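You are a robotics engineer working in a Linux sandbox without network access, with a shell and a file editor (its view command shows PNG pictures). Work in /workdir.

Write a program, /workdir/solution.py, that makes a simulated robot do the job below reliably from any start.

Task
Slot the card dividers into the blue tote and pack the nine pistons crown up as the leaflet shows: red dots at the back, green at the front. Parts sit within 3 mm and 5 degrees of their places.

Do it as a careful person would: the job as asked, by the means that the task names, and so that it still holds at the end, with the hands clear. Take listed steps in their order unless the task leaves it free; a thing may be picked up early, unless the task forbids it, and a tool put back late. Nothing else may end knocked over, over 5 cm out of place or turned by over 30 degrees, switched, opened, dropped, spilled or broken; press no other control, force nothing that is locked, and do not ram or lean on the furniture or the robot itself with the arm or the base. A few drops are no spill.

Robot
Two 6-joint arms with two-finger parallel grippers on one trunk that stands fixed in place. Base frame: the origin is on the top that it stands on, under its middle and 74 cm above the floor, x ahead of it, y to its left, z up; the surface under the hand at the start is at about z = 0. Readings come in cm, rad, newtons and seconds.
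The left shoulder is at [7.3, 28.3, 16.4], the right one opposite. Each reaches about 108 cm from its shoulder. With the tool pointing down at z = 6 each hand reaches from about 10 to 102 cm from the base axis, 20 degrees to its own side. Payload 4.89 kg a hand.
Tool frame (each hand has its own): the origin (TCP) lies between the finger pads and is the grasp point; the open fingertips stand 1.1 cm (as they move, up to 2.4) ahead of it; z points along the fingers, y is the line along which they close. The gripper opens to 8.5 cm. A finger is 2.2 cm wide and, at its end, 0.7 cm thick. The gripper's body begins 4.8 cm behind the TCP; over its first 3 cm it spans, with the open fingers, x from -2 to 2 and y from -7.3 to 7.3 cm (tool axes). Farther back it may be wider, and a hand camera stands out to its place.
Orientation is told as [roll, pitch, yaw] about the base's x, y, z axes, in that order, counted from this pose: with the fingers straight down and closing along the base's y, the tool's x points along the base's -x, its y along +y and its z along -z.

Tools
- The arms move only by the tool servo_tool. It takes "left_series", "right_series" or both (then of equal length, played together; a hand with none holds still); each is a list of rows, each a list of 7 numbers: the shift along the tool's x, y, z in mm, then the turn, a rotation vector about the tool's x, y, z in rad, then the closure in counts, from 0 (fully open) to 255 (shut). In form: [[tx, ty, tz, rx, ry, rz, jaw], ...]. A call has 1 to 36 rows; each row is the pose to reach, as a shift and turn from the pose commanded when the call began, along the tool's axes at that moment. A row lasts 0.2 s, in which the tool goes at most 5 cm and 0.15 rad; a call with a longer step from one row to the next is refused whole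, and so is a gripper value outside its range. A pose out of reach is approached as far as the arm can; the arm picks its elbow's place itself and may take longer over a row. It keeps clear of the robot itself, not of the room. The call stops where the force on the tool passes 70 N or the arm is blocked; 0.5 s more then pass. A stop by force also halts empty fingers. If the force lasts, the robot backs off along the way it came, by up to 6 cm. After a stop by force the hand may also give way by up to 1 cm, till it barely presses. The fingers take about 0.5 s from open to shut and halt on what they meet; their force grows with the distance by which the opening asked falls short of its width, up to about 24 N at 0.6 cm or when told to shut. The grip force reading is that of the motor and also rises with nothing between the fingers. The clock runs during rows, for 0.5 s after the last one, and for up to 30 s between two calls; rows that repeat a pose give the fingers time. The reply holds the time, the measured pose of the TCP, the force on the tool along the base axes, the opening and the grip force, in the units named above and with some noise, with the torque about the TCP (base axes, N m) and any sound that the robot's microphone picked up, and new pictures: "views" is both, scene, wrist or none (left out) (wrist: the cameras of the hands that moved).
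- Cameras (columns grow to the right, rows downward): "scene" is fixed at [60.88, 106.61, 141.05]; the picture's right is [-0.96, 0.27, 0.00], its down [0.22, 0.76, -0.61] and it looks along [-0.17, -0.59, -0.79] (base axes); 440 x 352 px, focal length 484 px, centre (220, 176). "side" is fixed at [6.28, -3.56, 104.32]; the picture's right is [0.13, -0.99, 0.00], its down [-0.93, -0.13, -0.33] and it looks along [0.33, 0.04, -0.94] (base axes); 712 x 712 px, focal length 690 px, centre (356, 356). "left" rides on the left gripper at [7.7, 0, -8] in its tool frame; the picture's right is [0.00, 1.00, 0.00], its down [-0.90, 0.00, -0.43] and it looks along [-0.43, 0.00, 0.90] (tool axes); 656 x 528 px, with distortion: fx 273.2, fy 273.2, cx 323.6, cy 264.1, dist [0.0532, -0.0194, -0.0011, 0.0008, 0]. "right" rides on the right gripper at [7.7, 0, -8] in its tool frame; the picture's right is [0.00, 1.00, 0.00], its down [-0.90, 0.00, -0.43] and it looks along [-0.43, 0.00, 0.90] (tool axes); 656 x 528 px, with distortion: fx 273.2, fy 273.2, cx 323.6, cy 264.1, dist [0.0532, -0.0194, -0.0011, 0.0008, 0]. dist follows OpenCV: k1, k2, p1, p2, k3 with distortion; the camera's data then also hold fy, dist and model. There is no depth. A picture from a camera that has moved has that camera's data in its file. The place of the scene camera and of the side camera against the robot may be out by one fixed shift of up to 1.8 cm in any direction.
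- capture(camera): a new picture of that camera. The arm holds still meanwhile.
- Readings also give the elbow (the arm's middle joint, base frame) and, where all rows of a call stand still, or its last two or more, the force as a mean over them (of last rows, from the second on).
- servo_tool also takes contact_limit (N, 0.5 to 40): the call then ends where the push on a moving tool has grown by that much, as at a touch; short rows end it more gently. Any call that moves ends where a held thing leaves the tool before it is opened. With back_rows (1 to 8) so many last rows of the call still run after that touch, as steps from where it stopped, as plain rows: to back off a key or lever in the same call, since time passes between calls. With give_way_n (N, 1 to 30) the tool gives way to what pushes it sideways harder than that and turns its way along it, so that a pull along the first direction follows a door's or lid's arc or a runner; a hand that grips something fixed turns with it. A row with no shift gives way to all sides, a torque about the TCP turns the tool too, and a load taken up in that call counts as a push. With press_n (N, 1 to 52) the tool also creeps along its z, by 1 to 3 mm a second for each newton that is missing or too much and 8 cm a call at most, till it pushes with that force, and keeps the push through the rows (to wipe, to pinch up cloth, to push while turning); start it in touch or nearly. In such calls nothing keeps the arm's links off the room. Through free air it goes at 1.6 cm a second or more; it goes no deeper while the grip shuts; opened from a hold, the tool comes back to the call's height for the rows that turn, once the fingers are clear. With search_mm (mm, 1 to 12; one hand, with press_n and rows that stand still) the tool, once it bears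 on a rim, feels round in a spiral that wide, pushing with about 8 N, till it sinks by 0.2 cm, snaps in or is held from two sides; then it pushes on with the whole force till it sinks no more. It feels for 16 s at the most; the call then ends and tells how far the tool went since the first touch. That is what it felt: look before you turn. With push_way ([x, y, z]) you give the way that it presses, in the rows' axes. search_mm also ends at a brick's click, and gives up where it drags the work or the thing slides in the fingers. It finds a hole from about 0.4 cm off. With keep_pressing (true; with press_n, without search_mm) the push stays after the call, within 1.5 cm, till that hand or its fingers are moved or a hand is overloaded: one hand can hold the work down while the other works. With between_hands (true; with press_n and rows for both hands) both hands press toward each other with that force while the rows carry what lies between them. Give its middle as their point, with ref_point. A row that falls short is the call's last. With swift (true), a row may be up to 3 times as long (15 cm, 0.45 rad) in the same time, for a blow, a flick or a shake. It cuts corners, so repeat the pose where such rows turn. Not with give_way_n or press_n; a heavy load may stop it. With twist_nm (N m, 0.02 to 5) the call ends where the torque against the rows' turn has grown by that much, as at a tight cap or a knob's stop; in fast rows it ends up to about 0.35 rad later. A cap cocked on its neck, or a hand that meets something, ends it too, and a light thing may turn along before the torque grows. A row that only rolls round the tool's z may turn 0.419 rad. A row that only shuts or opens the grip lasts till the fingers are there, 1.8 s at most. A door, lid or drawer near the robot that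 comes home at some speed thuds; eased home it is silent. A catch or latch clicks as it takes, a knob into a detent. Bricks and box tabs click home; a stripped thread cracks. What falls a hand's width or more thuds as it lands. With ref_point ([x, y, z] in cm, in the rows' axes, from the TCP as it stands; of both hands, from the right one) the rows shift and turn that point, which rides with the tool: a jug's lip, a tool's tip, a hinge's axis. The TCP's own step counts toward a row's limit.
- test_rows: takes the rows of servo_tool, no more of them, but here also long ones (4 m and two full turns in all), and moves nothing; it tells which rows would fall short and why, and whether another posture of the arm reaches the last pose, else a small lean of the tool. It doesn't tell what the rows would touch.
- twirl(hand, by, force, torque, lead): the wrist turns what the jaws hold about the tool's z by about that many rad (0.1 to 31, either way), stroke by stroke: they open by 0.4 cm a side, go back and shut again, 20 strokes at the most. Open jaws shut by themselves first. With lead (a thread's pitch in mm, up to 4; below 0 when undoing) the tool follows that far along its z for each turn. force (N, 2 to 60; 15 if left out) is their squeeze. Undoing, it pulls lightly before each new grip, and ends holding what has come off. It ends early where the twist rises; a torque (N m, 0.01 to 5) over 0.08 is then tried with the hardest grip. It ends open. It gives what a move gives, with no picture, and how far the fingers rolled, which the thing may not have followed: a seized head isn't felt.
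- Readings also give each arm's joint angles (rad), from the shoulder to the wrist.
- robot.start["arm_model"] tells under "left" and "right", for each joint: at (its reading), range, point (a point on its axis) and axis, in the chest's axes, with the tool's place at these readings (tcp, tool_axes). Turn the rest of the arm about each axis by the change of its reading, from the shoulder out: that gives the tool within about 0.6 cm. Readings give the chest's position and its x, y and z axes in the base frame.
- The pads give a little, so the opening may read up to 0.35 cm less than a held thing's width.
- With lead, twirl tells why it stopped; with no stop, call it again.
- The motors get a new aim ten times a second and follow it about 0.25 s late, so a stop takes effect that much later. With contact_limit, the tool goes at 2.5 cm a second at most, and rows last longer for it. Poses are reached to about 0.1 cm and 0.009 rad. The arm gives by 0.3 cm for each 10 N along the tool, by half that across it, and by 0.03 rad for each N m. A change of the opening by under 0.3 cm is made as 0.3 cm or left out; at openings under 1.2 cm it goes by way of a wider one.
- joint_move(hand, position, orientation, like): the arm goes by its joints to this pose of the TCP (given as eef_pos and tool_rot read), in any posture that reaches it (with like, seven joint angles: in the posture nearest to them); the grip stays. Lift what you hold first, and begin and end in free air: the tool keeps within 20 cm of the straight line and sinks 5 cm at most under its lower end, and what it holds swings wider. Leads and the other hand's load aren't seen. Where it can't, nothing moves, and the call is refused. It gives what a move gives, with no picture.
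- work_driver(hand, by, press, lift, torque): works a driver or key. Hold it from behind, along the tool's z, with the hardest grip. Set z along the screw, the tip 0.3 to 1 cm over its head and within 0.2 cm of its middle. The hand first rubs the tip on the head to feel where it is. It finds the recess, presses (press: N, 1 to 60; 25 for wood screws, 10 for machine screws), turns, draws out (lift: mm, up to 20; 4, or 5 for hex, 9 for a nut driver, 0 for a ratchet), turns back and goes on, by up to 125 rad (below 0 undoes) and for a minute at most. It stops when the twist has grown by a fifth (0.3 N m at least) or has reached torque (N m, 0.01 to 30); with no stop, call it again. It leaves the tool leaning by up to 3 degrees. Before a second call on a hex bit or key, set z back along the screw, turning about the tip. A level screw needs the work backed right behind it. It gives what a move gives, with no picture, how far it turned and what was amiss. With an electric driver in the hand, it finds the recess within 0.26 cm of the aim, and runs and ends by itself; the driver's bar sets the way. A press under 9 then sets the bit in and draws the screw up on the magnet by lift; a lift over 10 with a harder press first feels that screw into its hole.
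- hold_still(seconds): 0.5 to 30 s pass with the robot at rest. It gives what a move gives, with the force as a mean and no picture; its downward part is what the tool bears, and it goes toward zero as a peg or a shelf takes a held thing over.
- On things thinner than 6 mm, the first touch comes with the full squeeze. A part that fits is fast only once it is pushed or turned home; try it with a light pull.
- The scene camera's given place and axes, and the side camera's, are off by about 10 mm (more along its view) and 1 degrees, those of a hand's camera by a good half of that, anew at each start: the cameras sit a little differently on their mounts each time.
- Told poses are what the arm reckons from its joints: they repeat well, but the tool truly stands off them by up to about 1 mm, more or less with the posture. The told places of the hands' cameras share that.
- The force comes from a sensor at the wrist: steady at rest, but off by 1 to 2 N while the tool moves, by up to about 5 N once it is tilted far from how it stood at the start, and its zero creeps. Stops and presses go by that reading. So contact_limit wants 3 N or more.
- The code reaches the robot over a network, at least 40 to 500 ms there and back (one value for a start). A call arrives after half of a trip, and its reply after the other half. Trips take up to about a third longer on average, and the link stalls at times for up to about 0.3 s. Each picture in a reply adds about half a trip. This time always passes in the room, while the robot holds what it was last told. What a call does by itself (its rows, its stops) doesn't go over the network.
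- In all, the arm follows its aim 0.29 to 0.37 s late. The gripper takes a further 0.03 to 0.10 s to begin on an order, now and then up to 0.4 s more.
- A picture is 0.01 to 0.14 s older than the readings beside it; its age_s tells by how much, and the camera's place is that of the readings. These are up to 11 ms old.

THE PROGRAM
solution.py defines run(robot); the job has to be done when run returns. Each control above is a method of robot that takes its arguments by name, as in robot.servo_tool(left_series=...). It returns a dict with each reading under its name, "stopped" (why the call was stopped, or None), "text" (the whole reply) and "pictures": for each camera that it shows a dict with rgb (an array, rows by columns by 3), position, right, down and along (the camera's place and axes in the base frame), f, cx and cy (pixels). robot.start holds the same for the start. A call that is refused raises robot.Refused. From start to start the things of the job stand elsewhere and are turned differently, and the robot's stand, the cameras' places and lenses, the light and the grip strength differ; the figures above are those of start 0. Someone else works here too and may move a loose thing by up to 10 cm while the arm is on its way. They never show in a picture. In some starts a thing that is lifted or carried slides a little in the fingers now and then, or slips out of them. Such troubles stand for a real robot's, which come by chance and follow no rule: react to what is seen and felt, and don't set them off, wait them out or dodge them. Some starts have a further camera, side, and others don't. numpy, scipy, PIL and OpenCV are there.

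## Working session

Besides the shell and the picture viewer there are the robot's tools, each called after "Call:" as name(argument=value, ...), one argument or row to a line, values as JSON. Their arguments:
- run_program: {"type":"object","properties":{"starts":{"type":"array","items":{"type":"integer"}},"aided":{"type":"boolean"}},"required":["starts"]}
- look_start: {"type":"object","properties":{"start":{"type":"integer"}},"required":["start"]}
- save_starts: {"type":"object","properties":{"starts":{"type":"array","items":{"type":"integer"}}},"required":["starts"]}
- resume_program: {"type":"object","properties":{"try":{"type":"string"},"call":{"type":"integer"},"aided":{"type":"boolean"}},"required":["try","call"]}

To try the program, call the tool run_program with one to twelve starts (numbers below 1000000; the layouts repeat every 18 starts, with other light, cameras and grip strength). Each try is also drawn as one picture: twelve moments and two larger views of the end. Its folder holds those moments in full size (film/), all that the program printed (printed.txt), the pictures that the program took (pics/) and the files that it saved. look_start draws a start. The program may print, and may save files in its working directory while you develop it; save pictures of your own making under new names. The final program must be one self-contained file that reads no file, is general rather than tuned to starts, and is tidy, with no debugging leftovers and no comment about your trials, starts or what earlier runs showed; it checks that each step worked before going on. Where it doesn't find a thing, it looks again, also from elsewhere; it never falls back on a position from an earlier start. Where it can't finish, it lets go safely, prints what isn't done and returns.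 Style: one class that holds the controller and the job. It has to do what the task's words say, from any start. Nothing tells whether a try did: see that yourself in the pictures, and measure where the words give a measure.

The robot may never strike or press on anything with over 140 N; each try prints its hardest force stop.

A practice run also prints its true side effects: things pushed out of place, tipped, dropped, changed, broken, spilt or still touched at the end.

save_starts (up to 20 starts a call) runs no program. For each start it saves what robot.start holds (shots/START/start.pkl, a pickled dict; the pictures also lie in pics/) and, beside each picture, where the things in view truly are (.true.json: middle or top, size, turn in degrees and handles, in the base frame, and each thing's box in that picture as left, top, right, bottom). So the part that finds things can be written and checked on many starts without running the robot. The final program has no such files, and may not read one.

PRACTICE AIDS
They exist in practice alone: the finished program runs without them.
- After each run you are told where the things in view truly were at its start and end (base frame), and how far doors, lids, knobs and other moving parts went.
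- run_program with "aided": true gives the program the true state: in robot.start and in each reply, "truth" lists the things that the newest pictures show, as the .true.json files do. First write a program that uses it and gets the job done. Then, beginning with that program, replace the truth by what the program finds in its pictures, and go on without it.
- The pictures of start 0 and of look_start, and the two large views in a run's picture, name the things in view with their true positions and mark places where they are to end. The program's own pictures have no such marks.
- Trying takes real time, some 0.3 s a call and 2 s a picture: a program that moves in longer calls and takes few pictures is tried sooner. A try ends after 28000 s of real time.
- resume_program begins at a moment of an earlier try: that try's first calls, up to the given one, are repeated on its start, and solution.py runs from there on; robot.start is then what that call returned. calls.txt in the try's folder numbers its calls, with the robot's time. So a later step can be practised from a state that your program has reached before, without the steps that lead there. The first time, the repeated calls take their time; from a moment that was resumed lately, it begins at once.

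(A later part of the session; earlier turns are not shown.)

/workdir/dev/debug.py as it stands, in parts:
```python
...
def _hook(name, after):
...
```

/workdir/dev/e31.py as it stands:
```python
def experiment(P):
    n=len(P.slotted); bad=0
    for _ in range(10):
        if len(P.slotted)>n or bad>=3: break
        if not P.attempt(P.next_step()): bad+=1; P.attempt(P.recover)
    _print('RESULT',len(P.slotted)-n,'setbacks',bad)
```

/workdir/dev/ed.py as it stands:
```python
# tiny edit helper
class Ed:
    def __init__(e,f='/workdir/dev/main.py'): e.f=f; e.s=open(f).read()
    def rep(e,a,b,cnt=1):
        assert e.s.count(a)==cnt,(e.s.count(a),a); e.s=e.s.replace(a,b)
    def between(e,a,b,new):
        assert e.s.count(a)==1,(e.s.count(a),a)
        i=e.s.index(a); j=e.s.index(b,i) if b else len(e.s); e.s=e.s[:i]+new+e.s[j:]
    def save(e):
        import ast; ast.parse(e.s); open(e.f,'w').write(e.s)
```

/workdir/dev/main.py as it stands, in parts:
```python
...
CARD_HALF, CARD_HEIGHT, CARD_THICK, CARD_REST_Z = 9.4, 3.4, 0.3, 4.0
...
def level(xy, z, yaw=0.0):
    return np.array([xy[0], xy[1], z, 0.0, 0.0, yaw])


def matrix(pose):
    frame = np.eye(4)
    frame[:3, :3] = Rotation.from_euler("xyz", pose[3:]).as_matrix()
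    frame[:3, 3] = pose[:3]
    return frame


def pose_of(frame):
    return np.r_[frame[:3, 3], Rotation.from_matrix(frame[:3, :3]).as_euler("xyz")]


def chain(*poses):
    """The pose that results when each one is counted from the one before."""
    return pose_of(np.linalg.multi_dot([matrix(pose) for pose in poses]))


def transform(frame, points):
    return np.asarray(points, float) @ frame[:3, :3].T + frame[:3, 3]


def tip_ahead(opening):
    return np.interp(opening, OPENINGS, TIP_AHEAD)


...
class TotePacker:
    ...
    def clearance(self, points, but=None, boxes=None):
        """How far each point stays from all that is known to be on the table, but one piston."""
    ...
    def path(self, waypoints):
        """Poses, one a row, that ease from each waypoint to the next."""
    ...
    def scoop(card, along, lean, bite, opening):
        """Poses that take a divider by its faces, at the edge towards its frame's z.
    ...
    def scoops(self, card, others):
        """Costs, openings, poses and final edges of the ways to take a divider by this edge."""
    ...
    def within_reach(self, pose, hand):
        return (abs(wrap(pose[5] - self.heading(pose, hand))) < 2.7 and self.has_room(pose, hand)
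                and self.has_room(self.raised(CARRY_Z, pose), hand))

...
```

Call:
resume_program(
  try="028_start34",
  call=103,
  aided=true,
)

```text
start 34: the program ran to its end; ended at 234 s after 31 calls; force stops 0; side effects: none; picture: runs/029_start34/film.png
truly, at the start (base frame, cm): blue piston tote middle [30.5, 0.0, 1.9], turned -91.0 degrees; card divider middle [34.7, 25.9, 2.3], turned -90.0 degrees; card divider middle [34.7, 22.3, 2.3], turned -90.0 degrees; card divider middle [34.7, 18.7, 2.3], turned -90.0 degrees; card divider middle [34.7, 15.1, 2.3], turned -90.0 degrees; red-dot piston middle [20.3, -15.4, 2.4], turned -65.0 degrees; red-dot piston middle [47.0, 35.9, 2.4], turned -15.0 degrees; red-dot piston middle [16.4, -25.1, 2.4], turned 33.0 degrees; yellow-dot piston middle [36.7, -26.5, 2.4], turned 51.0 degrees; yellow-dot piston middle [45.5, -22.9, 2.4], turned -101.0 degrees; yellow-dot piston middle [24.7, 34.1, 2.4], turned -177.0 degrees; green-dot piston middle [36.1, -17.0, 2.4], turned -146.0 degrees; green-dot piston middle [27.1, -35.9, 2.4], turned -156.0 degrees; green-dot piston middle [25.9, -25.5, 2.4], turned -67.0 degrees; tote leaflet middle [61.2, -7.0, 13.3], turned -88.0 degrees; divider rest middle [34.7, 20.5, 1.0], turned -90.0 degrees
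truly, at the end (base frame, cm): blue piston tote middle [30.3, 0.1, 1.9], turned -91.0 degrees; card divider middle [34.7, 25.7, 2.3], turned -90.0 degrees; card divider middle [27.1, 0.2, 2.1], turned 179.0 degrees; card divider middle [30.4, 3.3, 2.1], turned -91.0 degrees; card divider middle [30.2, -3.1, 2.1], turned -91.0 degrees; red-dot piston middle [20.3, -15.4, 2.4], turned -65.0 degrees; red-dot piston middle [47.0, 35.9, 2.4], turned -15.0 degrees; red-dot piston middle [16.4, -25.1, 2.4], turned 33.0 degrees; yellow-dot piston middle [36.7, -26.5, 2.4], turned 51.0 degrees; yellow-dot piston middle [45.5, -22.9, 2.4], turned -101.0 degrees; yellow-dot piston middle [24.7, 34.1, 2.4], turned -177.0 degrees; green-dot piston middle [36.1, -17.0, 2.4], turned -146.0 degrees; green-dot piston middle [27.1, -35.9, 2.4], turned -156.0 degrees; green-dot piston middle [25.9, -25.5, 2.4], turned -67.0 degrees; divider rest middle [34.7, 20.3, 1.0], turned -90.0 degrees; tote leaflet middle [61.2, -7.0, 13.3], turned -88.0 degrees
RESULT 1 setbacks 0
real time 34 cpu 8 calls 134 []
```

Call:
resume_program(
  try="028_start35",
  call=75,
  aided=true,
)

```text
start 35: the program ran to its end; ended at 271 s after 54 calls; force stops 0; side effects: none; picture: runs/030_start35/film.png
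truly, at the start (base frame, cm): blue piston tote middle [36.3, -0.6, 1.9], turned -90.0 degrees; card divider middle [34.7, 25.9, 2.3], turned -90.0 degrees; card divider middle [34.7, 22.3, 2.3], turned -90.0 degrees; card divider middle [34.7, 18.7, 2.3], turned -90.0 degrees; card divider middle [34.7, 15.1, 2.3], turned -90.0 degrees; red-dot piston middle [20.7, -8.8, 2.4], turned -107.0 degrees; red-dot piston middle [43.1, 35.6, 2.4], turned -51.0 degrees; red-dot piston middle [19.4, -35.6, 2.4], turned -11.0 degrees; yellow-dot piston middle [37.0, -26.3, 2.4], turned 50.0 degrees; yellow-dot piston middle [47.6, -20.7, 2.4], turned 122.0 degrees; yellow-dot piston middle [28.7, 38.8, 2.4], turned 155.0 degrees; green-dot piston middle [31.0, -17.1, 2.4], turned -155.0 degrees; green-dot piston middle [46.7, -32.5, 2.4], turned -103.0 degrees; green-dot piston middle [19.4, -21.2, 2.4], turned -77.0 degrees; tote leaflet middle [63.6, -1.0, 13.3], turned -90.0 degrees; divider rest middle [34.7, 20.5, 1.0], turned -90.0 degrees
truly, at the end (base frame, cm): blue piston tote middle [36.3, -0.6, 1.9], turned -90.0 degrees; card divider middle [34.7, 26.1, 2.3], turned -90.0 degrees; card divider middle [34.7, 22.5, 2.3], turned -90.0 degrees; card divider middle [35.2, 14.8, 2.1], turned -122.0 degrees; card divider middle [36.3, -3.8, 2.1], turned -90.0 degrees; red-dot piston middle [20.7, -8.8, 2.4], turned -107.0 degrees; red-dot piston middle [43.1, 35.6, 2.4], turned -51.0 degrees; red-dot piston middle [19.4, -35.6, 2.4], turned -11.0 degrees; yellow-dot piston middle [37.0, -26.3, 2.4], turned 50.0 degrees; yellow-dot piston middle [47.6, -20.7, 2.4], turned 122.0 degrees; yellow-dot piston middle [28.7, 38.8, 2.4], turned 155.0 degrees; green-dot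 piston middle [31.0, -17.1, 2.4], turned -155.0 degrees; green-dot piston middle [46.7, -32.5, 2.4], turned -103.0 degrees; green-dot piston middle [19.4, -21.2, 2.4], turned -77.0 degrees; divider rest middle [34.7, 20.7, 1.0], turned -90.0 degrees; tote leaflet middle [63.6, -1.0, 13.3], turned -90.0 degrees
RESULT 0 setbacks 3
real time 68 cpu 26 calls 129 []
```

Call:
resume_program(
  try="028_start36",
  call=85,
  aided=true,
)

```text
start 36: the program ran to its end; ended at 248 s after 50 calls; force stops 0; side effects: none; picture: runs/031_start36/film.png
truly, at the start (base frame, cm): blue piston tote middle [28.2, -0.1, 1.9], turned -86.0 degrees; card divider middle [34.7, 25.9, 2.3], turned -90.0 degrees; card divider middle [34.7, 22.3, 2.3], turned -90.0 degrees; card divider middle [34.7, 18.7, 2.3], turned -90.0 degrees; card divider middle [34.7, 15.1, 2.3], turned -90.0 degrees; red-dot piston middle [19.1, -16.8, 2.4], turned -51.0 degrees; red-dot piston middle [43.2, 37.4, 2.4], turned -43.0 degrees; red-dot piston middle [25.4, -39.9, 2.4], turned -14.0 degrees; yellow-dot piston middle [36.7, -26.5, 2.4], turned 51.0 degrees; yellow-dot piston middle [44.9, -8.9, 2.4], turned 81.0 degrees; yellow-dot piston middle [30.6, 35.5, 2.4], turned -102.0 degrees; green-dot piston middle [35.6, -17.0, 2.4], turned -146.0 degrees; green-dot piston middle [49.1, -35.6, 2.4], turned -95.0 degrees; green-dot piston middle [20.3, -27.8, 2.4], turned 93.0 degrees; tote leaflet middle [62.8, -3.9, 13.3], turned -92.0 degrees; divider rest middle [34.7, 20.5, 1.0], turned -90.0 degrees
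truly, at the end (base frame, cm): blue piston tote middle [28.0, -0.1, 1.9], turned -86.0 degrees; card divider middle [34.7, 25.9, 2.3], turned -90.0 degrees; card divider middle [34.7, 22.3, 2.3], turned -90.0 degrees; card divider middle [27.8, 3.0, 2.1], turned -86.0 degrees; card divider middle [28.3, -3.3, 2.1], turned -86.0 degrees; red-dot piston middle [19.1, -16.8, 2.4], turned -51.0 degrees; red-dot piston middle [43.2, 37.4, 2.4], turned -43.0 degrees; red-dot piston middle [25.4, -39.9, 2.4], turned -14.0 degrees; yellow-dot piston middle [36.7, -26.5, 2.4], turned 51.0 degrees; yellow-dot piston middle [44.9, -8.9, 2.4], turned 81.0 degrees; yellow-dot piston middle [30.6, 35.5, 2.4], turned -102.0 degrees; green-dot piston middle [35.6, -17.0, 2.4], turned -146.0 degrees; green-dot piston middle [49.1, -35.6, 2.4], turned -95.0 degrees; green-dot piston middle [20.3, -27.8, 2.4], turned 93.0 degrees; divider rest middle [34.7, 20.5, 1.0], turned -90.0 degrees; tote leaflet middle [62.8, -3.9, 13.3], turned -92.0 degrees
RESULT 1 setbacks 0
real time 50 cpu 12 calls 135 []
```

```bash
cd /workdir && for r in 029_start34 030_start35 031_start36; do echo == $r; grep -v "search\|view_tote\|ODD" runs/$r/debug.txt | cut -c1-260; done
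```

```text
== 029_start34
   [113] see_loose_dividers: STRAY [([37.0, 5.9, 4.0], 87, np.float64(5.9)), ([32.4, 24.1, 4.5], 67, np.float64(4.4))] [('card d', [37.0, 6.0, 4.0], -68.0, 90, [3.8, 4.1])]
   [116] feel: False short [ 0.012  0.004 -0.075  0.004 -0.002  0.004] [-0.2, -1.6, 2.2]
   [117] feel: False short [ 0.027  0.011  0.022 -0.004  0.003 -0.004] [-0.2, -1.9, 2.4]
   [119] fit_held: left card [ 1.504 -0.104  0.199 -0.001 -0.002  0.005] 0.3 err [-0.08 -0.57  0.21] card d 142
   [123] fit_held: left card [ 1.485 -0.068  0.199 -0.001 -0.002  0.008] 0.27 err [-0.09 -0.42  0.41] card d 175
   [124] feel: True short [ 0.279 -0.079  2.066  0.008  0.007 -0.001] [0.3, -0.1, 1.8]
   [125] square_divider: [ 1.489 -0.072 -0.256 -0.001 -0.009  0.008]
   [128] fit_held: left card [ 1.17  -0.045 -0.256 -0.001 -0.009  0.002] 0.27 err [-0.02 -0.09 -0.01] card d 180
   [130] feel: False short [ 0.04  -0.018  0.014 -0.005  0.    -0.003] [0.1, 0.0, 0.8]
   [131] feel: True short [-0.019  0.032  0.394 -0.003  0.    -0.003] [0.2, 0.0, 1.9]
PRINT real time 34 cpu 8 calls 134 []
== 030_start35
   [84] see_loose_dividers: STRAY [([35.4, 13.8, 2.1], 88, np.float64(1.4)), ([34.9, 22.6, 2.3], 179, np.float64(0.3)), ([34.9, 26.6, 1.8], 50, np.float64(1.1))] [('card d', [35.2, 13.7, 2.1], -107.0, 90, [1.9, 2.2])]
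   [87] feel: False short [ 0.051 -0.052 -0.016 -0.002 -0.001 -0.002] [0.8, 0.9, 0.7]
   [88] feel: False short [-0.068 -0.013  0.068 -0.002 -0.001 -0.002] [0.6, 0.7, 0.6]
PRINT Setback: the fingers did not close on the part.
   [102] see_loose_dividers: STRAY [([35.3, 14.3, 2.1], 90, np.float64(1.4)), ([34.9, 26.2, 2.3], 178, np.float64(0.8)), ([34.8, 22.6, 2.3], 179, np.float64(0.3))] [('card d', [35.2, 14.2, 2.1], -163.0, 90, [1.9, 2.2])]
   [105] feel: False short [-0.003 -0.011  0.022  0.001  0.003  0.003] [0.9, 0.9, 0.5]
   [106] feel: False short [ 0.063  0.073  0.004 -0.001  0.003  0.003] [0.5, 0.5, 0.6]
PRINT Setback: the fingers did not close on the part.
   [120] see_loose_dividers: STRAY [([35.3, 14.6, 2.0], 91, np.float64(1.4)), ([34.9, 26.3, 2.2], 178, np.float64(0.8)), ([34.8, 22.6, 2.3], 179, np.float64(0.3))] [('card d', [35.2, 14.5, 2.1], -128.0, 90, [1.9, 2.2])]
   [123] feel: False short [-0.004  0.058  0.054 -0.004 -0.003  0.003] [1.1, 1.3, 0.4]
   [124] feel: False short [ 0.072 -0.077 -0.06   0.004 -0.007 -0.006] [0.9, 0.8, 0.6]
PRINT Setback: the fingers did not close on the part.
PRINT real time 68 cpu 26 calls 129 []
== 031_start36
   [88] park: left
   [104] calibrate: right [ 0.478  0.188 -0.452  0.017 -0.016 -0.003] [28.086  0.045  0.     0.     0.     0.076]
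   [114] see_loose_dividers: STRAY [([32.8, 16.4, 3.7], 1, np.float64(2.8)), ([34.7, 26.2, 2.3], 177, np.float64(0.7)), ([34.7, 22.5, 2.4], 179, np.float64(0.3))] [('card d', [32.7, 16.2, 3.6], -89.0, 0, [1.9, 5.3])]
   [117] feel: False short [ 0.041  0.104  0.007 -0.002  0.001  0.002] [0.0, -0.5, 0.8]
   [118] feel: False short [-0.005  0.011  0.006 -0.002  0.001  0.002] [0.2, -0.5, 0.4]
   [120] fit_held: right card [ 0.941  0.081  0.201  0.002 -0.     0.001] 0.27 err [-0.01  0.16  0.1 ] card d 1
   [124] fit_held: right card [ 0.951  0.081  0.201  0.002 -0.     0.   ] 0.27 err [-0.04  0.16  0.04] card d 0
   [125] feel: True short [ 0.026  0.072  1.691  0.004 -0.     0.004] [0.8, 0.2, 1.8]
   [126] square_divider: [0.951 0.081 0.11  0.002 0.    0.   ]
   [129] fit_held: right card [ 0.91   0.085  0.11   0.002  0.    -0.001] 0.27 err [0.01 0.21 0.05] card d 0
   [131] feel: False short [ 0.042  0.069 -0.01  -0.002  0.002  0.001] [0.1, -0.2, 0.3]
   [132] feel: True short [-0.038 -0.024  0.39  -0.002  0.002  0.001] [0.2, 0.2, 1.2]
PRINT real time 50 cpu 12 calls 135 []
```

```bash
cd /workdir && python - <<'E'
import sys; sys.path.insert(0,'dev')
from ed import Ed
e=Ed()
e.between('''        slope = np.arctan2(-card[2, 1], card[2, 2])''','''    def scoops(self, card, others):''','''        slope = np.arctan2(-card[2, 1], card[2, 2])
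        side, swing = np.sign(slope), max(0.0, abs(slope) - lean)
        poses = []
        for share, push, depth in ((0, -0.3, -2.0), (0, -0.3, bite), (0.05, 0.15, bite),
                                   (0.35, 0.3, bite), (0.7, 0.3, bite), (1, 0.0, min(2.6, 3 * bite))):
            left = (1 - share) * swing
            shove = 2.0 if share and swing > SCOOP_SWING else 0.0
            edge = chain(pose_of(card), level((0, 0), -CARD_HEIGHT / 2 - shove),
                         [0, 0, 0, side * share * swing, 0, 0], level((0, 0), CARD_HEIGHT))
            aside = min((opening - CARD_THICK) / 2 + push, CARD_HEIGHT * np.sin(left))
            poses.append(chain(edge, [0, 0, 0, side * left, 0, 0],
                               level((along, -side * aside), tip_ahead(opening) - depth)))
        return poses, edge

''')
e.rep('''GRIP_GAP = 1.6 ''','''SCOOP_SWING = 1.15                          # beyond which a pad lifts a divider only if that is backed
GRIP_GAP = 1.6 ''')
e.rep("0.06 * abs(along + 1) - lean - 0.6 * bite - 3 * min(room, 0.4)","0.06 * abs(along + 1) - 4 * lean - 0.6 * bite - 3 * min(room, 0.3)")
e.save()
E
cat >> dev/debug.py <<'E'
_hook('go_to_any',lambda s,r,a:(np.round(r,2),) if r is not None and abs(r[3])>0.2 else None)
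E
python dev/mkm.py e31.py 028_start33:99 028_start34:103 028_start35:75 028_start36:85 028_start38:123 028_start41:148 028_start44:94 028_start37:75 028_start39:76 028_start40:138 028_start42:80 028_start34:129 028_start33:143 028_start43:51 && echo ok
```

```text
ok
```

Call:
resume_program(
  try="028_start35",
  call=75,
  aided=true,
)

```text
start 35: the program ran to its end; ended at 272 s after 54 calls; force stops 0; side effects: none; picture: runs/032_start35/film.png
truly, at the start (base frame, cm): blue piston tote middle [36.3, -0.6, 1.9], turned -90.0 degrees; card divider middle [34.7, 25.9, 2.3], turned -90.0 degrees; card divider middle [34.7, 22.3, 2.3], turned -90.0 degrees; card divider middle [34.7, 18.7, 2.3], turned -90.0 degrees; card divider middle [34.7, 15.1, 2.3], turned -90.0 degrees; red-dot piston middle [20.7, -8.8, 2.4], turned -107.0 degrees; red-dot piston middle [43.1, 35.6, 2.4], turned -51.0 degrees; red-dot piston middle [19.4, -35.6, 2.4], turned -11.0 degrees; yellow-dot piston middle [37.0, -26.3, 2.4], turned 50.0 degrees; yellow-dot piston middle [47.6, -20.7, 2.4], turned 122.0 degrees; yellow-dot piston middle [28.7, 38.8, 2.4], turned 155.0 degrees; green-dot piston middle [31.0, -17.1, 2.4], turned -155.0 degrees; green-dot piston middle [46.7, -32.5, 2.4], turned -103.0 degrees; green-dot piston middle [19.4, -21.2, 2.4], turned -77.0 degrees; tote leaflet middle [63.6, -1.0, 13.3], turned -90.0 degrees; divider rest middle [34.7, 20.5, 1.0], turned -90.0 degrees
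truly, at the end (base frame, cm): blue piston tote middle [36.3, -0.6, 1.9], turned -90.0 degrees; card divider middle [34.7, 26.1, 2.3], turned -90.0 degrees; card divider middle [34.7, 22.5, 2.3], turned -90.0 degrees; card divider middle [35.2, 17.3, 2.1], turned -100.0 degrees; card divider middle [36.3, -3.8, 2.1], turned -90.0 degrees; red-dot piston middle [20.7, -8.8, 2.4], turned -107.0 degrees; red-dot piston middle [43.1, 35.6, 2.4], turned -51.0 degrees; red-dot piston middle [19.4, -35.6, 2.4], turned -11.0 degrees; yellow-dot piston middle [37.0, -26.3, 2.4], turned 50.0 degrees; yellow-dot piston middle [47.6, -20.7, 2.4], turned 122.0 degrees; yellow-dot piston middle [28.7, 38.8, 2.4], turned 155.0 degrees; green-dot piston middle [31.0, -17.1, 2.4], turned -155.0 degrees; green-dot piston middle [46.7, -32.5, 2.4], turned -103.0 degrees; green-dot piston middle [19.4, -21.2, 2.4], turned -77.0 degrees; divider rest middle [34.7, 20.7, 1.0], turned -90.0 degrees; tote leaflet middle [63.6, -1.0, 13.3], turned -90.0 degrees
RESULT 0 setbacks 3
real time 67 cpu 27 calls 129 []
```

Call:
resume_program(
  try="028_start44",
  call=94,
  aided=true,
)

```text
start 44: the program ran to its end; ended at 383 s after 57 calls; force stops 0; side effects: none; picture: runs/033_start44/film.png
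truly, at the start (base frame, cm): blue piston tote middle [20.4, 9.4, 1.9], turned -86.0 degrees; card divider middle [24.7, 35.9, 2.3], turned -90.0 degrees; card divider middle [24.7, 32.3, 2.3], turned -90.0 degrees; card divider middle [24.7, 28.7, 2.3], turned -90.0 degrees; card divider middle [24.7, 25.1, 2.3], turned -90.0 degrees; red-dot piston middle [16.9, -5.5, 2.4], turned -177.0 degrees; red-dot piston middle [40.7, 36.9, 2.4], turned -15.0 degrees; red-dot piston middle [11.4, -26.6, 2.4], turned -9.0 degrees; yellow-dot piston middle [26.7, -16.5, 2.4], turned 51.0 degrees; yellow-dot piston middle [35.9, 0.6, 2.4], turned 89.0 degrees; yellow-dot piston middle [20.6, 45.8, 2.4], turned 143.0 degrees; green-dot piston middle [26.9, -6.8, 2.4], turned 154.0 degrees; green-dot piston middle [36.4, -22.2, 2.4], turned -97.0 degrees; green-dot piston middle [8.5, -11.5, 2.4], turned -93.0 degrees; tote leaflet middle [52.0, -1.1, 13.3], turned -90.0 degrees
truly, at the end (base frame, cm): blue piston tote middle [20.3, 9.4, 1.9], turned -86.0 degrees; card divider middle [24.7, 35.9, 2.3], turned -90.0 degrees; card divider middle [24.7, 32.3, 2.3], turned -90.0 degrees; card divider middle [23.5, 25.8, 2.1], turned -42.0 degrees; card divider middle [20.6, 6.2, 2.1], turned -86.0 degrees; red-dot piston middle [16.9, -5.5, 2.4], turned -177.0 degrees; red-dot piston middle [40.7, 36.9, 2.4], turned -15.0 degrees; red-dot piston middle [11.4, -26.6, 2.4], turned -9.0 degrees; yellow-dot piston middle [26.7, -16.5, 2.4], turned 51.0 degrees; yellow-dot piston middle [35.9, 0.6, 2.4], turned 89.0 degrees; yellow-dot piston middle [20.6, 45.8, 2.4], turned 143.0 degrees; green-dot piston middle [26.9, -6.8, 2.4], turned 154.0 degrees; green-dot piston middle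 [36.4, -22.2, 2.4], turned -97.0 degrees; green-dot piston middle [8.5, -11.5, 2.4], turned -93.0 degrees; divider rest middle [24.7, 30.5, 1.0], turned -90.0 degrees; tote leaflet middle [52.0, -1.1, 13.3], turned -90.0 degrees
RESULT 0 setbacks 3
real time 79 cpu 31 calls 151 []
```

Call:
resume_program(
  try="028_start38",
  call=123,
  aided=true,
)

```text
start 38: the program ran to its end; ended at 356 s after 54 calls; force stops 0; side effects: none; picture: runs/034_start38/film.png
truly, at the start (base frame, cm): blue piston tote middle [28.7, -4.9, 1.9], turned -89.0 degrees; card divider middle [29.7, 20.9, 2.3], turned -90.0 degrees; card divider middle [29.7, 17.3, 2.3], turned -90.0 degrees; card divider middle [29.7, 13.7, 2.3], turned -90.0 degrees; card divider middle [29.7, 10.1, 2.3], turned -90.0 degrees; red-dot piston middle [20.2, -21.7, 2.4], turned 123.0 degrees; red-dot piston middle [35.7, 29.2, 2.4], turned -58.0 degrees; red-dot piston middle [20.6, -42.5, 2.4], turned 16.0 degrees; yellow-dot piston middle [31.7, -31.5, 2.4], turned 51.0 degrees; yellow-dot piston middle [40.8, -27.5, 2.4], turned 86.0 degrees; yellow-dot piston middle [11.2, 28.3, 2.4], turned 134.0 degrees; green-dot piston middle [31.8, -21.5, 2.4], turned -165.0 degrees; green-dot piston middle [32.8, -43.5, 2.4], turned -109.0 degrees; green-dot piston middle [9.4, -18.9, 2.4], turned -43.0 degrees; tote leaflet middle [55.7, -2.7, 13.3], turned -90.0 degrees; divider rest middle [29.7, 15.5, 1.0], turned -90.0 degrees
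truly, at the end (base frame, cm): blue piston tote middle [28.5, -4.7, 1.9], turned -89.0 degrees; card divider middle [33.7, 9.2, 1.8], turned 0.0 degrees; card divider middle [25.4, -4.7, 2.1], turned -179.0 degrees; card divider middle [28.5, -1.5, 2.1], turned -89.0 degrees; card divider middle [28.5, -7.9, 2.1], turned -89.0 degrees; red-dot piston middle [20.2, -21.7, 2.4], turned 123.0 degrees; red-dot piston middle [35.7, 29.2, 2.4], turned -58.0 degrees; red-dot piston middle [20.6, -42.5, 2.4], turned 16.0 degrees; yellow-dot piston middle [31.7, -31.5, 2.4], turned 51.0 degrees; yellow-dot piston middle [40.8, -27.5, 2.4], turned 86.0 degrees; yellow-dot piston middle [11.2, 28.3, 2.4], turned 134.0 degrees; green-dot piston middle [31.8, -21.5, 2.4], turned -165.0 degrees; green-dot piston middle [32.8, -43.5, 2.4], turned -109.0 degrees; green-dot piston middle [9.4, -18.9, 2.4], turned -43.0 degrees; divider rest middle [29.8, 15.6, 1.0], turned -90.0 degrees; tote leaflet middle [55.7, -2.7, 13.3], turned -90.0 degrees
RESULT 0 setbacks 3
real time 57 cpu 13 calls 177 []
```

```bash
cd /workdir && for r in 032_start35 033_start44 034_start38; do echo == $r; grep -v "search\|view_tote\|ODD\|feel: False" runs/$r/debug.txt | sed 's/np.float64//g' | cut -c1-230; done
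```

```text
== 032_start35
   [84] see_loose_dividers: STRAY [([35.3, 13.8, 2.0], 89, (1.4)), ([34.9, 22.6, 2.3], 179, (0.3)), ([34.9, 26.6, 1.7], 50, (1.2))] [('card d', [35.2, 13.7, 2.1], -107.0, 90, [1.9, 2.2])]
   [86] go_to_any: [34.31 11.62  6.49  0.35 -0.    0.  ]
PRINT Setback: the fingers did not close on the part.
   [102] see_loose_dividers: STRAY [([35.4, 16.3, 2.1], 91, (1.4)), ([34.9, 26.3, 2.2], 179, (0.8)), ([34.8, 22.6, 2.2], 180, (0.3))] [('card d', [35.2, 16.2, 2.1], -113.0, 90, [1.9, 2.2])]
   [104] go_to_any: [34.33 13.45  6.31  0.5  -0.   -0.  ]
PRINT Setback: the fingers did not close on the part.
   [120] see_loose_dividers: STRAY [([35.4, 16.9, 2.0], 91, (1.4)), ([34.9, 26.3, 2.2], 178, (0.8)), ([34.9, 22.6, 2.2], 179, (0.3))] [('card d', [35.2, 16.8, 2.1], -92.0, 90, [1.9, 2.2])]
   [122] go_to_any: [34.33 14.03  6.32  0.5  -0.   -0.  ]
PRINT Setback: the fingers did not close on the part.
PRINT real time 67 cpu 27 calls 129 []
== 033_start44
   [104] see_loose_dividers: STRAY [([23.5, 24.2, 2.1], 90, (1.4)), ([24.8, 32.3, 2.4], 178, (0.3)), ([24.8, 36.0, 2.3], 177, (0.8))] [('card d', [23.5, 24.2, 2.1], -70.0, 90, [1.9, 2.2])]
   [106] go_to_any: [22.6  20.98  6.22  0.5   0.    0.01]
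PRINT Setback: the fingers did not close on the part.
   [123] see_loose_dividers: STRAY [([23.5, 24.9, 2.1], 89, (1.4)), ([24.8, 32.3, 2.5], 179, (0.4)), ([24.8, 36.0, 2.3], 178, (0.8))] [('card d', [23.5, 24.8, 2.1], 85.0, 90, [1.9, 2.2])]
   [125] go_to_any: [22.56 22.    6.39  0.5   0.    0.01]
PRINT Setback: the fingers did not close on the part.
   [142] see_loose_dividers: STRAY [([23.6, 25.3, 2.1], 89, (1.4)), ([24.8, 32.3, 2.5], 180, (0.4)), ([24.8, 35.9, 2.3], 179, (0.8))] [('card d', [23.5, 25.3, 2.1], -55.0, 90, [1.9, 2.2])]
   [144] go_to_any: [22.59 22.47  6.44  0.5   0.    0.01]
PRINT Setback: the fingers did not close on the part.
PRINT real time 79 cpu 31 calls 151 []
== 034_start38
   [132] see_loose_dividers: STRAY [([33.1, 7.2, 3.3], 103, (4.4))] [('card d', [33.0, 7.2, 3.3], -89.0, 103, [0.6, 6.0])]
   [134] go_to_any: [32.6   2.49  8.36  0.65 -0.23 -0.75]
PRINT Setback: the fingers did not close on the part.
   [150] see_loose_dividers: STRAY [([33.2, 7.6, 3.1], 104, (4.3))] [('card d', [33.2, 7.5, 3.2], -89.0, 103, [0.6, 5.8])]
   [152] go_to_any: [34.45  1.48  8.64  0.65 -0.22 -0.72]
PRINT Setback: the fingers did not close on the part.
   [168] see_loose_dividers: STRAY [([33.3, 8.3, 2.7], 108, (2.8))] [('card d', [33.2, 8.3, 2.8], -89.0, 108, [0.6, 5.0])]
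   [170] go_to_any: [28.55  7.07  6.84  0.5  -0.17 -0.43]
PRINT Setback: the fingers did not close on the part.
PRINT real time 57 cpu 13 calls 177 []
```

```bash
cd /workdir && python - <<'E'
import sys; sys.path.insert(0,'dev')
from ed import Ed
e=Ed()
e.rep('''            shove = 2.0 if share and swing > SCOOP_SWING else 0.0
            edge = chain(pose_of(card), level((0, 0), -CARD_HEIGHT / 2 - shove),
                         [0, 0, 0, side * share * swing, 0, 0], level((0, 0), CARD_HEIGHT))
''','''            edge = chain(pose_of(card) + (share > 0) * shove, level((0, 0), -CARD_HEIGHT / 2),
                         [0, 0, 0, side * share * swing, 0, 0], level((0, 0), CARD_HEIGHT))
''')
e.rep("def scoop(card, along, lean, bite, opening):","def scoop(card, along, lean, bite, opening, shove):")
e.between('''        flat = abs(card[2, 1]) > 0.6''','''            if not all(self.within_reach(pose, self.hand) for pose in (poses[0]''','''        flat = abs(card[2, 1]) > 0.6
        onward = level(-card[:2, 2] / np.linalg.norm(card[:2, 2]), 0.0)
        far_edge = transform(card, [[x, 0, -CARD_HEIGHT / 2] for x in np.arange(-9, 9.1, 0.3)])
        backed = [way for way in np.arange(0.0, 6.0, 0.2) if self.clearance(
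            far_edge + way * onward[:3] + [0, 0, 0.25], boxes=boxes).min() < 0]
        for flip, along, lean, bite, opening in product(
                (0.0, np.pi), np.arange(-6.0, 6.1, 1.0) if flat else np.arange(-9.0, 9.1, 1.0),
                np.arange(0.2, 1.0, 0.15), (0.45, 0.65, 0.9), (2.2, 3.0) if flat else (1.4, 2.2)):
            shove = (backed[0] + 0.3 if backed else 2.5) if flat and lean < LIFTING_LEAN else 0.0
            poses, edge = self.scoop(card @ matrix(level((0, 0), 0.0, flip)), along, lean, bite,
                                     opening, shove * onward)
''')
e.rep('''SCOOP_SWING = 1.15                          # beyond which a pad lifts a divider only if that is backed
''','''LIFTING_LEAN = 0.75                         # under which a pad pushes a flat divider away
''')
e.rep("0.06 * abs(along + 1) - 4 * lean - 0.6 * bite - 3 * min(room, 0.3)","0.1 * abs(along + 1) - 3 * lean - 2 * (shove == 0) - 0.6 * bite - 3 * min(room, 0.3)")
e.save()
E
cat > dev/cases.txt <<'E'
028_start33:99 028_start34:103 028_start35:75 028_start36:85 028_start38:123 028_start41:148 028_start44:94 028_start37:75 028_start39:76 028_start40:138 028_start42:80 028_start34:129 028_start33:143 028_start43:51
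E
cat > dev/show.sh <<'E'
for r in "$@"; do echo == ${r#runs/}; grep -v "search\|view_tote\|ODD\|feel: False\|fit_held\|real time\|park\|calibrate\|square_div" $r/debug.txt | sed 's/np.float64//g; s/see_loose_dividers: //; s/card d//g' | cut -c1-200; done
E
python dev/mkm.py e31.py $(cat dev/cases.txt) && echo ok
```

```text
ok
```

Call:
resume_program(
  try="028_start35",
  call=75,
  aided=true,
)

```text
start 35: the program ran to its end; ended at 249 s after 51 calls; force stops 0; side effects: none; picture: runs/035_start35/film.png
truly, at the start (base frame, cm): blue piston tote middle [36.3, -0.6, 1.9], turned -90.0 degrees; card divider middle [34.7, 25.9, 2.3], turned -90.0 degrees; card divider middle [34.7, 22.3, 2.3], turned -90.0 degrees; card divider middle [34.7, 18.7, 2.3], turned -90.0 degrees; card divider middle [34.7, 15.1, 2.3], turned -90.0 degrees; red-dot piston middle [20.7, -8.8, 2.4], turned -107.0 degrees; red-dot piston middle [43.1, 35.6, 2.4], turned -51.0 degrees; red-dot piston middle [19.4, -35.6, 2.4], turned -11.0 degrees; yellow-dot piston middle [37.0, -26.3, 2.4], turned 50.0 degrees; yellow-dot piston middle [47.6, -20.7, 2.4], turned 122.0 degrees; yellow-dot piston middle [28.7, 38.8, 2.4], turned 155.0 degrees; green-dot piston middle [31.0, -17.1, 2.4], turned -155.0 degrees; green-dot piston middle [46.7, -32.5, 2.4], turned -103.0 degrees; green-dot piston middle [19.4, -21.2, 2.4], turned -77.0 degrees; tote leaflet middle [63.6, -1.0, 13.3], turned -90.0 degrees; divider rest middle [34.7, 20.5, 1.0], turned -90.0 degrees
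truly, at the end (base frame, cm): blue piston tote middle [36.2, -0.6, 1.9], turned -90.0 degrees; card divider middle [34.8, 26.8, 2.3], turned -90.0 degrees; card divider middle [34.8, 23.2, 2.3], turned -91.0 degrees; card divider middle [36.2, 2.6, 2.1], turned -90.0 degrees; card divider middle [36.2, -3.8, 2.1], turned -90.0 degrees; red-dot piston middle [20.7, -8.8, 2.4], turned -107.0 degrees; red-dot piston middle [43.1, 35.6, 2.4], turned -51.0 degrees; red-dot piston middle [19.4, -35.6, 2.4], turned -11.0 degrees; yellow-dot piston middle [37.0, -26.3, 2.4], turned 50.0 degrees; yellow-dot piston middle [47.6, -20.7, 2.4], turned 122.0 degrees; yellow-dot piston middle [28.7, 38.8, 2.4], turned 155.0 degrees; green-dot piston middle [31.0, -17.1, 2.4], turned -155.0 degrees; green-dot piston middle [46.7, -32.5, 2.4], turned -103.0 degrees; green-dot piston middle [19.4, -21.2, 2.4], turned -77.0 degrees; divider rest middle [34.8, 21.4, 1.0], turned -90.0 degrees; tote leaflet middle [63.6, -1.0, 13.3], turned -90.0 degrees
RESULT 1 setbacks 1
real time 72 cpu 23 calls 126 []
```

Call:
resume_program(
  try="028_start38",
  call=123,
  aided=true,
)

```text
start 38: the program ran to its end; ended at 346 s after 48 calls; force stops 0; side effects: none; picture: runs/036_start38/film.png
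truly, at the start (base frame, cm): blue piston tote middle [28.7, -4.9, 1.9], turned -89.0 degrees; card divider middle [29.7, 20.9, 2.3], turned -90.0 degrees; card divider middle [29.7, 17.3, 2.3], turned -90.0 degrees; card divider middle [29.7, 13.7, 2.3], turned -90.0 degrees; card divider middle [29.7, 10.1, 2.3], turned -90.0 degrees; red-dot piston middle [20.2, -21.7, 2.4], turned 123.0 degrees; red-dot piston middle [35.7, 29.2, 2.4], turned -58.0 degrees; red-dot piston middle [20.6, -42.5, 2.4], turned 16.0 degrees; yellow-dot piston middle [31.7, -31.5, 2.4], turned 51.0 degrees; yellow-dot piston middle [40.8, -27.5, 2.4], turned 86.0 degrees; yellow-dot piston middle [11.2, 28.3, 2.4], turned 134.0 degrees; green-dot piston middle [31.8, -21.5, 2.4], turned -165.0 degrees; green-dot piston middle [32.8, -43.5, 2.4], turned -109.0 degrees; green-dot piston middle [9.4, -18.9, 2.4], turned -43.0 degrees; tote leaflet middle [55.7, -2.7, 13.3], turned -90.0 degrees; divider rest middle [29.7, 15.5, 1.0], turned -90.0 degrees
truly, at the end (base frame, cm): blue piston tote middle [28.6, -4.7, 1.9], turned -89.0 degrees; card divider middle [35.8, 12.1, 2.1], turned -180.0 degrees; card divider middle [25.4, -4.7, 2.1], turned -180.0 degrees; card divider middle [28.5, -1.5, 2.1], turned -89.0 degrees; card divider middle [28.6, -7.9, 2.1], turned -89.0 degrees; red-dot piston middle [20.2, -21.7, 2.4], turned 123.0 degrees; red-dot piston middle [35.7, 29.2, 2.4], turned -58.0 degrees; red-dot piston middle [20.6, -42.5, 2.4], turned 16.0 degrees; yellow-dot piston middle [31.7, -31.5, 2.4], turned 51.0 degrees; yellow-dot piston middle [40.8, -27.5, 2.4], turned 86.0 degrees; yellow-dot piston middle [11.2, 28.3, 2.4], turned 134.0 degrees; green-dot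 piston middle [31.8, -21.5, 2.4], turned -165.0 degrees; green-dot piston middle [32.8, -43.5, 2.4], turned -109.0 degrees; green-dot piston middle [9.4, -18.9, 2.4], turned -43.0 degrees; divider rest middle [29.7, 15.4, 1.0], turned -90.0 degrees; tote leaflet middle [55.7, -2.7, 13.3], turned -90.0 degrees
RESULT 0 setbacks 3
real time 59 cpu 18 calls 171 []
```

```bash
cd /workdir && bash dev/show.sh runs/03[56]_*
```

```text
== 035_start35
   [84] STRAY [([35.3, 13.8, 2.0], 89, (1.4)), ([34.9, 22.6, 2.3], 179, (0.3)), ([34.9, 26.6, 1.8], 50, (1.1))] [('', [35.2, 13.7, 2.1], -107.0, 90, [1.9, 2.2])]
   [86] go_to_any: [34.31 11.61  6.5   0.35 -0.   -0.  ]
PRINT Setback: the fingers did not close on the part.
   [102] STRAY [([35.4, 16.8, 2.0], 91, (1.4)), ([34.9, 22.6, 2.2], 179, (0.3)), ([34.9, 26.3, 2.3], 178, (0.8))] [('', [35.2, 16.7, 2.1], -111.0, 90, [1.9, 2.2])]
   [104] go_to_any: [34.37 13.92  6.32  0.5   0.   -0.  ]
   [113] feel: True short [ 0.24  -0.001  1.777 -0.003  0.004  0.001] [0.0, -0.5, 0.3]
   [123] feel: True short [ 0.011 -0.007  0.36   0.006  0.003  0.002] [0.0, -0.1, 0.7]
== 036_start38
   [132] STRAY [([33.0, 7.3, 3.3], 104, (4.4))] [('', [33.0, 7.2, 3.3], -89.0, 103, [0.6, 6.0])]
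   [134] go_to_any: [33.44  0.28  8.04  0.95 -0.23 -0.75]
   !! 137 servo_tool stopped in row 3 (left hand): the held thing left the tool; the comman [35.59, 2.21, 6.7] [0.7, -18.77, 71.94]
PRINT Setback: the fingers did not close on the part.
   [150] STRAY [([33.9, 8.8, 2.8], 106, (3.6))] [('', [33.9, 8.7, 2.8], -89.0, 105, [0.6, 5.0])]
   [152] go_to_any: [29.58  7.1   6.73  0.65 -0.18 -0.57]
   [154] feel: True short [-2.159 -3.189 -0.246 -0.001 -0.005 -0.001] [-0.2, 1.3, 3.1]
PRINT Setback: a finger met something on its way to the divider.
   [165] STRAY [([34.1, 9.1, 2.8], 106, (3.5))] [('', [34.0, 9.0, 2.7], -90.0, 105, [0.6, 4.9])]
   [167] go_to_any: [30.61  6.79  6.88  0.65 -0.17 -0.56]
   [169] feel: True short [-0.065 -0.011  0.18   0.004  0.002 -0.   ] [-0.4, -0.2, 3.5]
PRINT Setback: a finger met something on its way to the divider.
```

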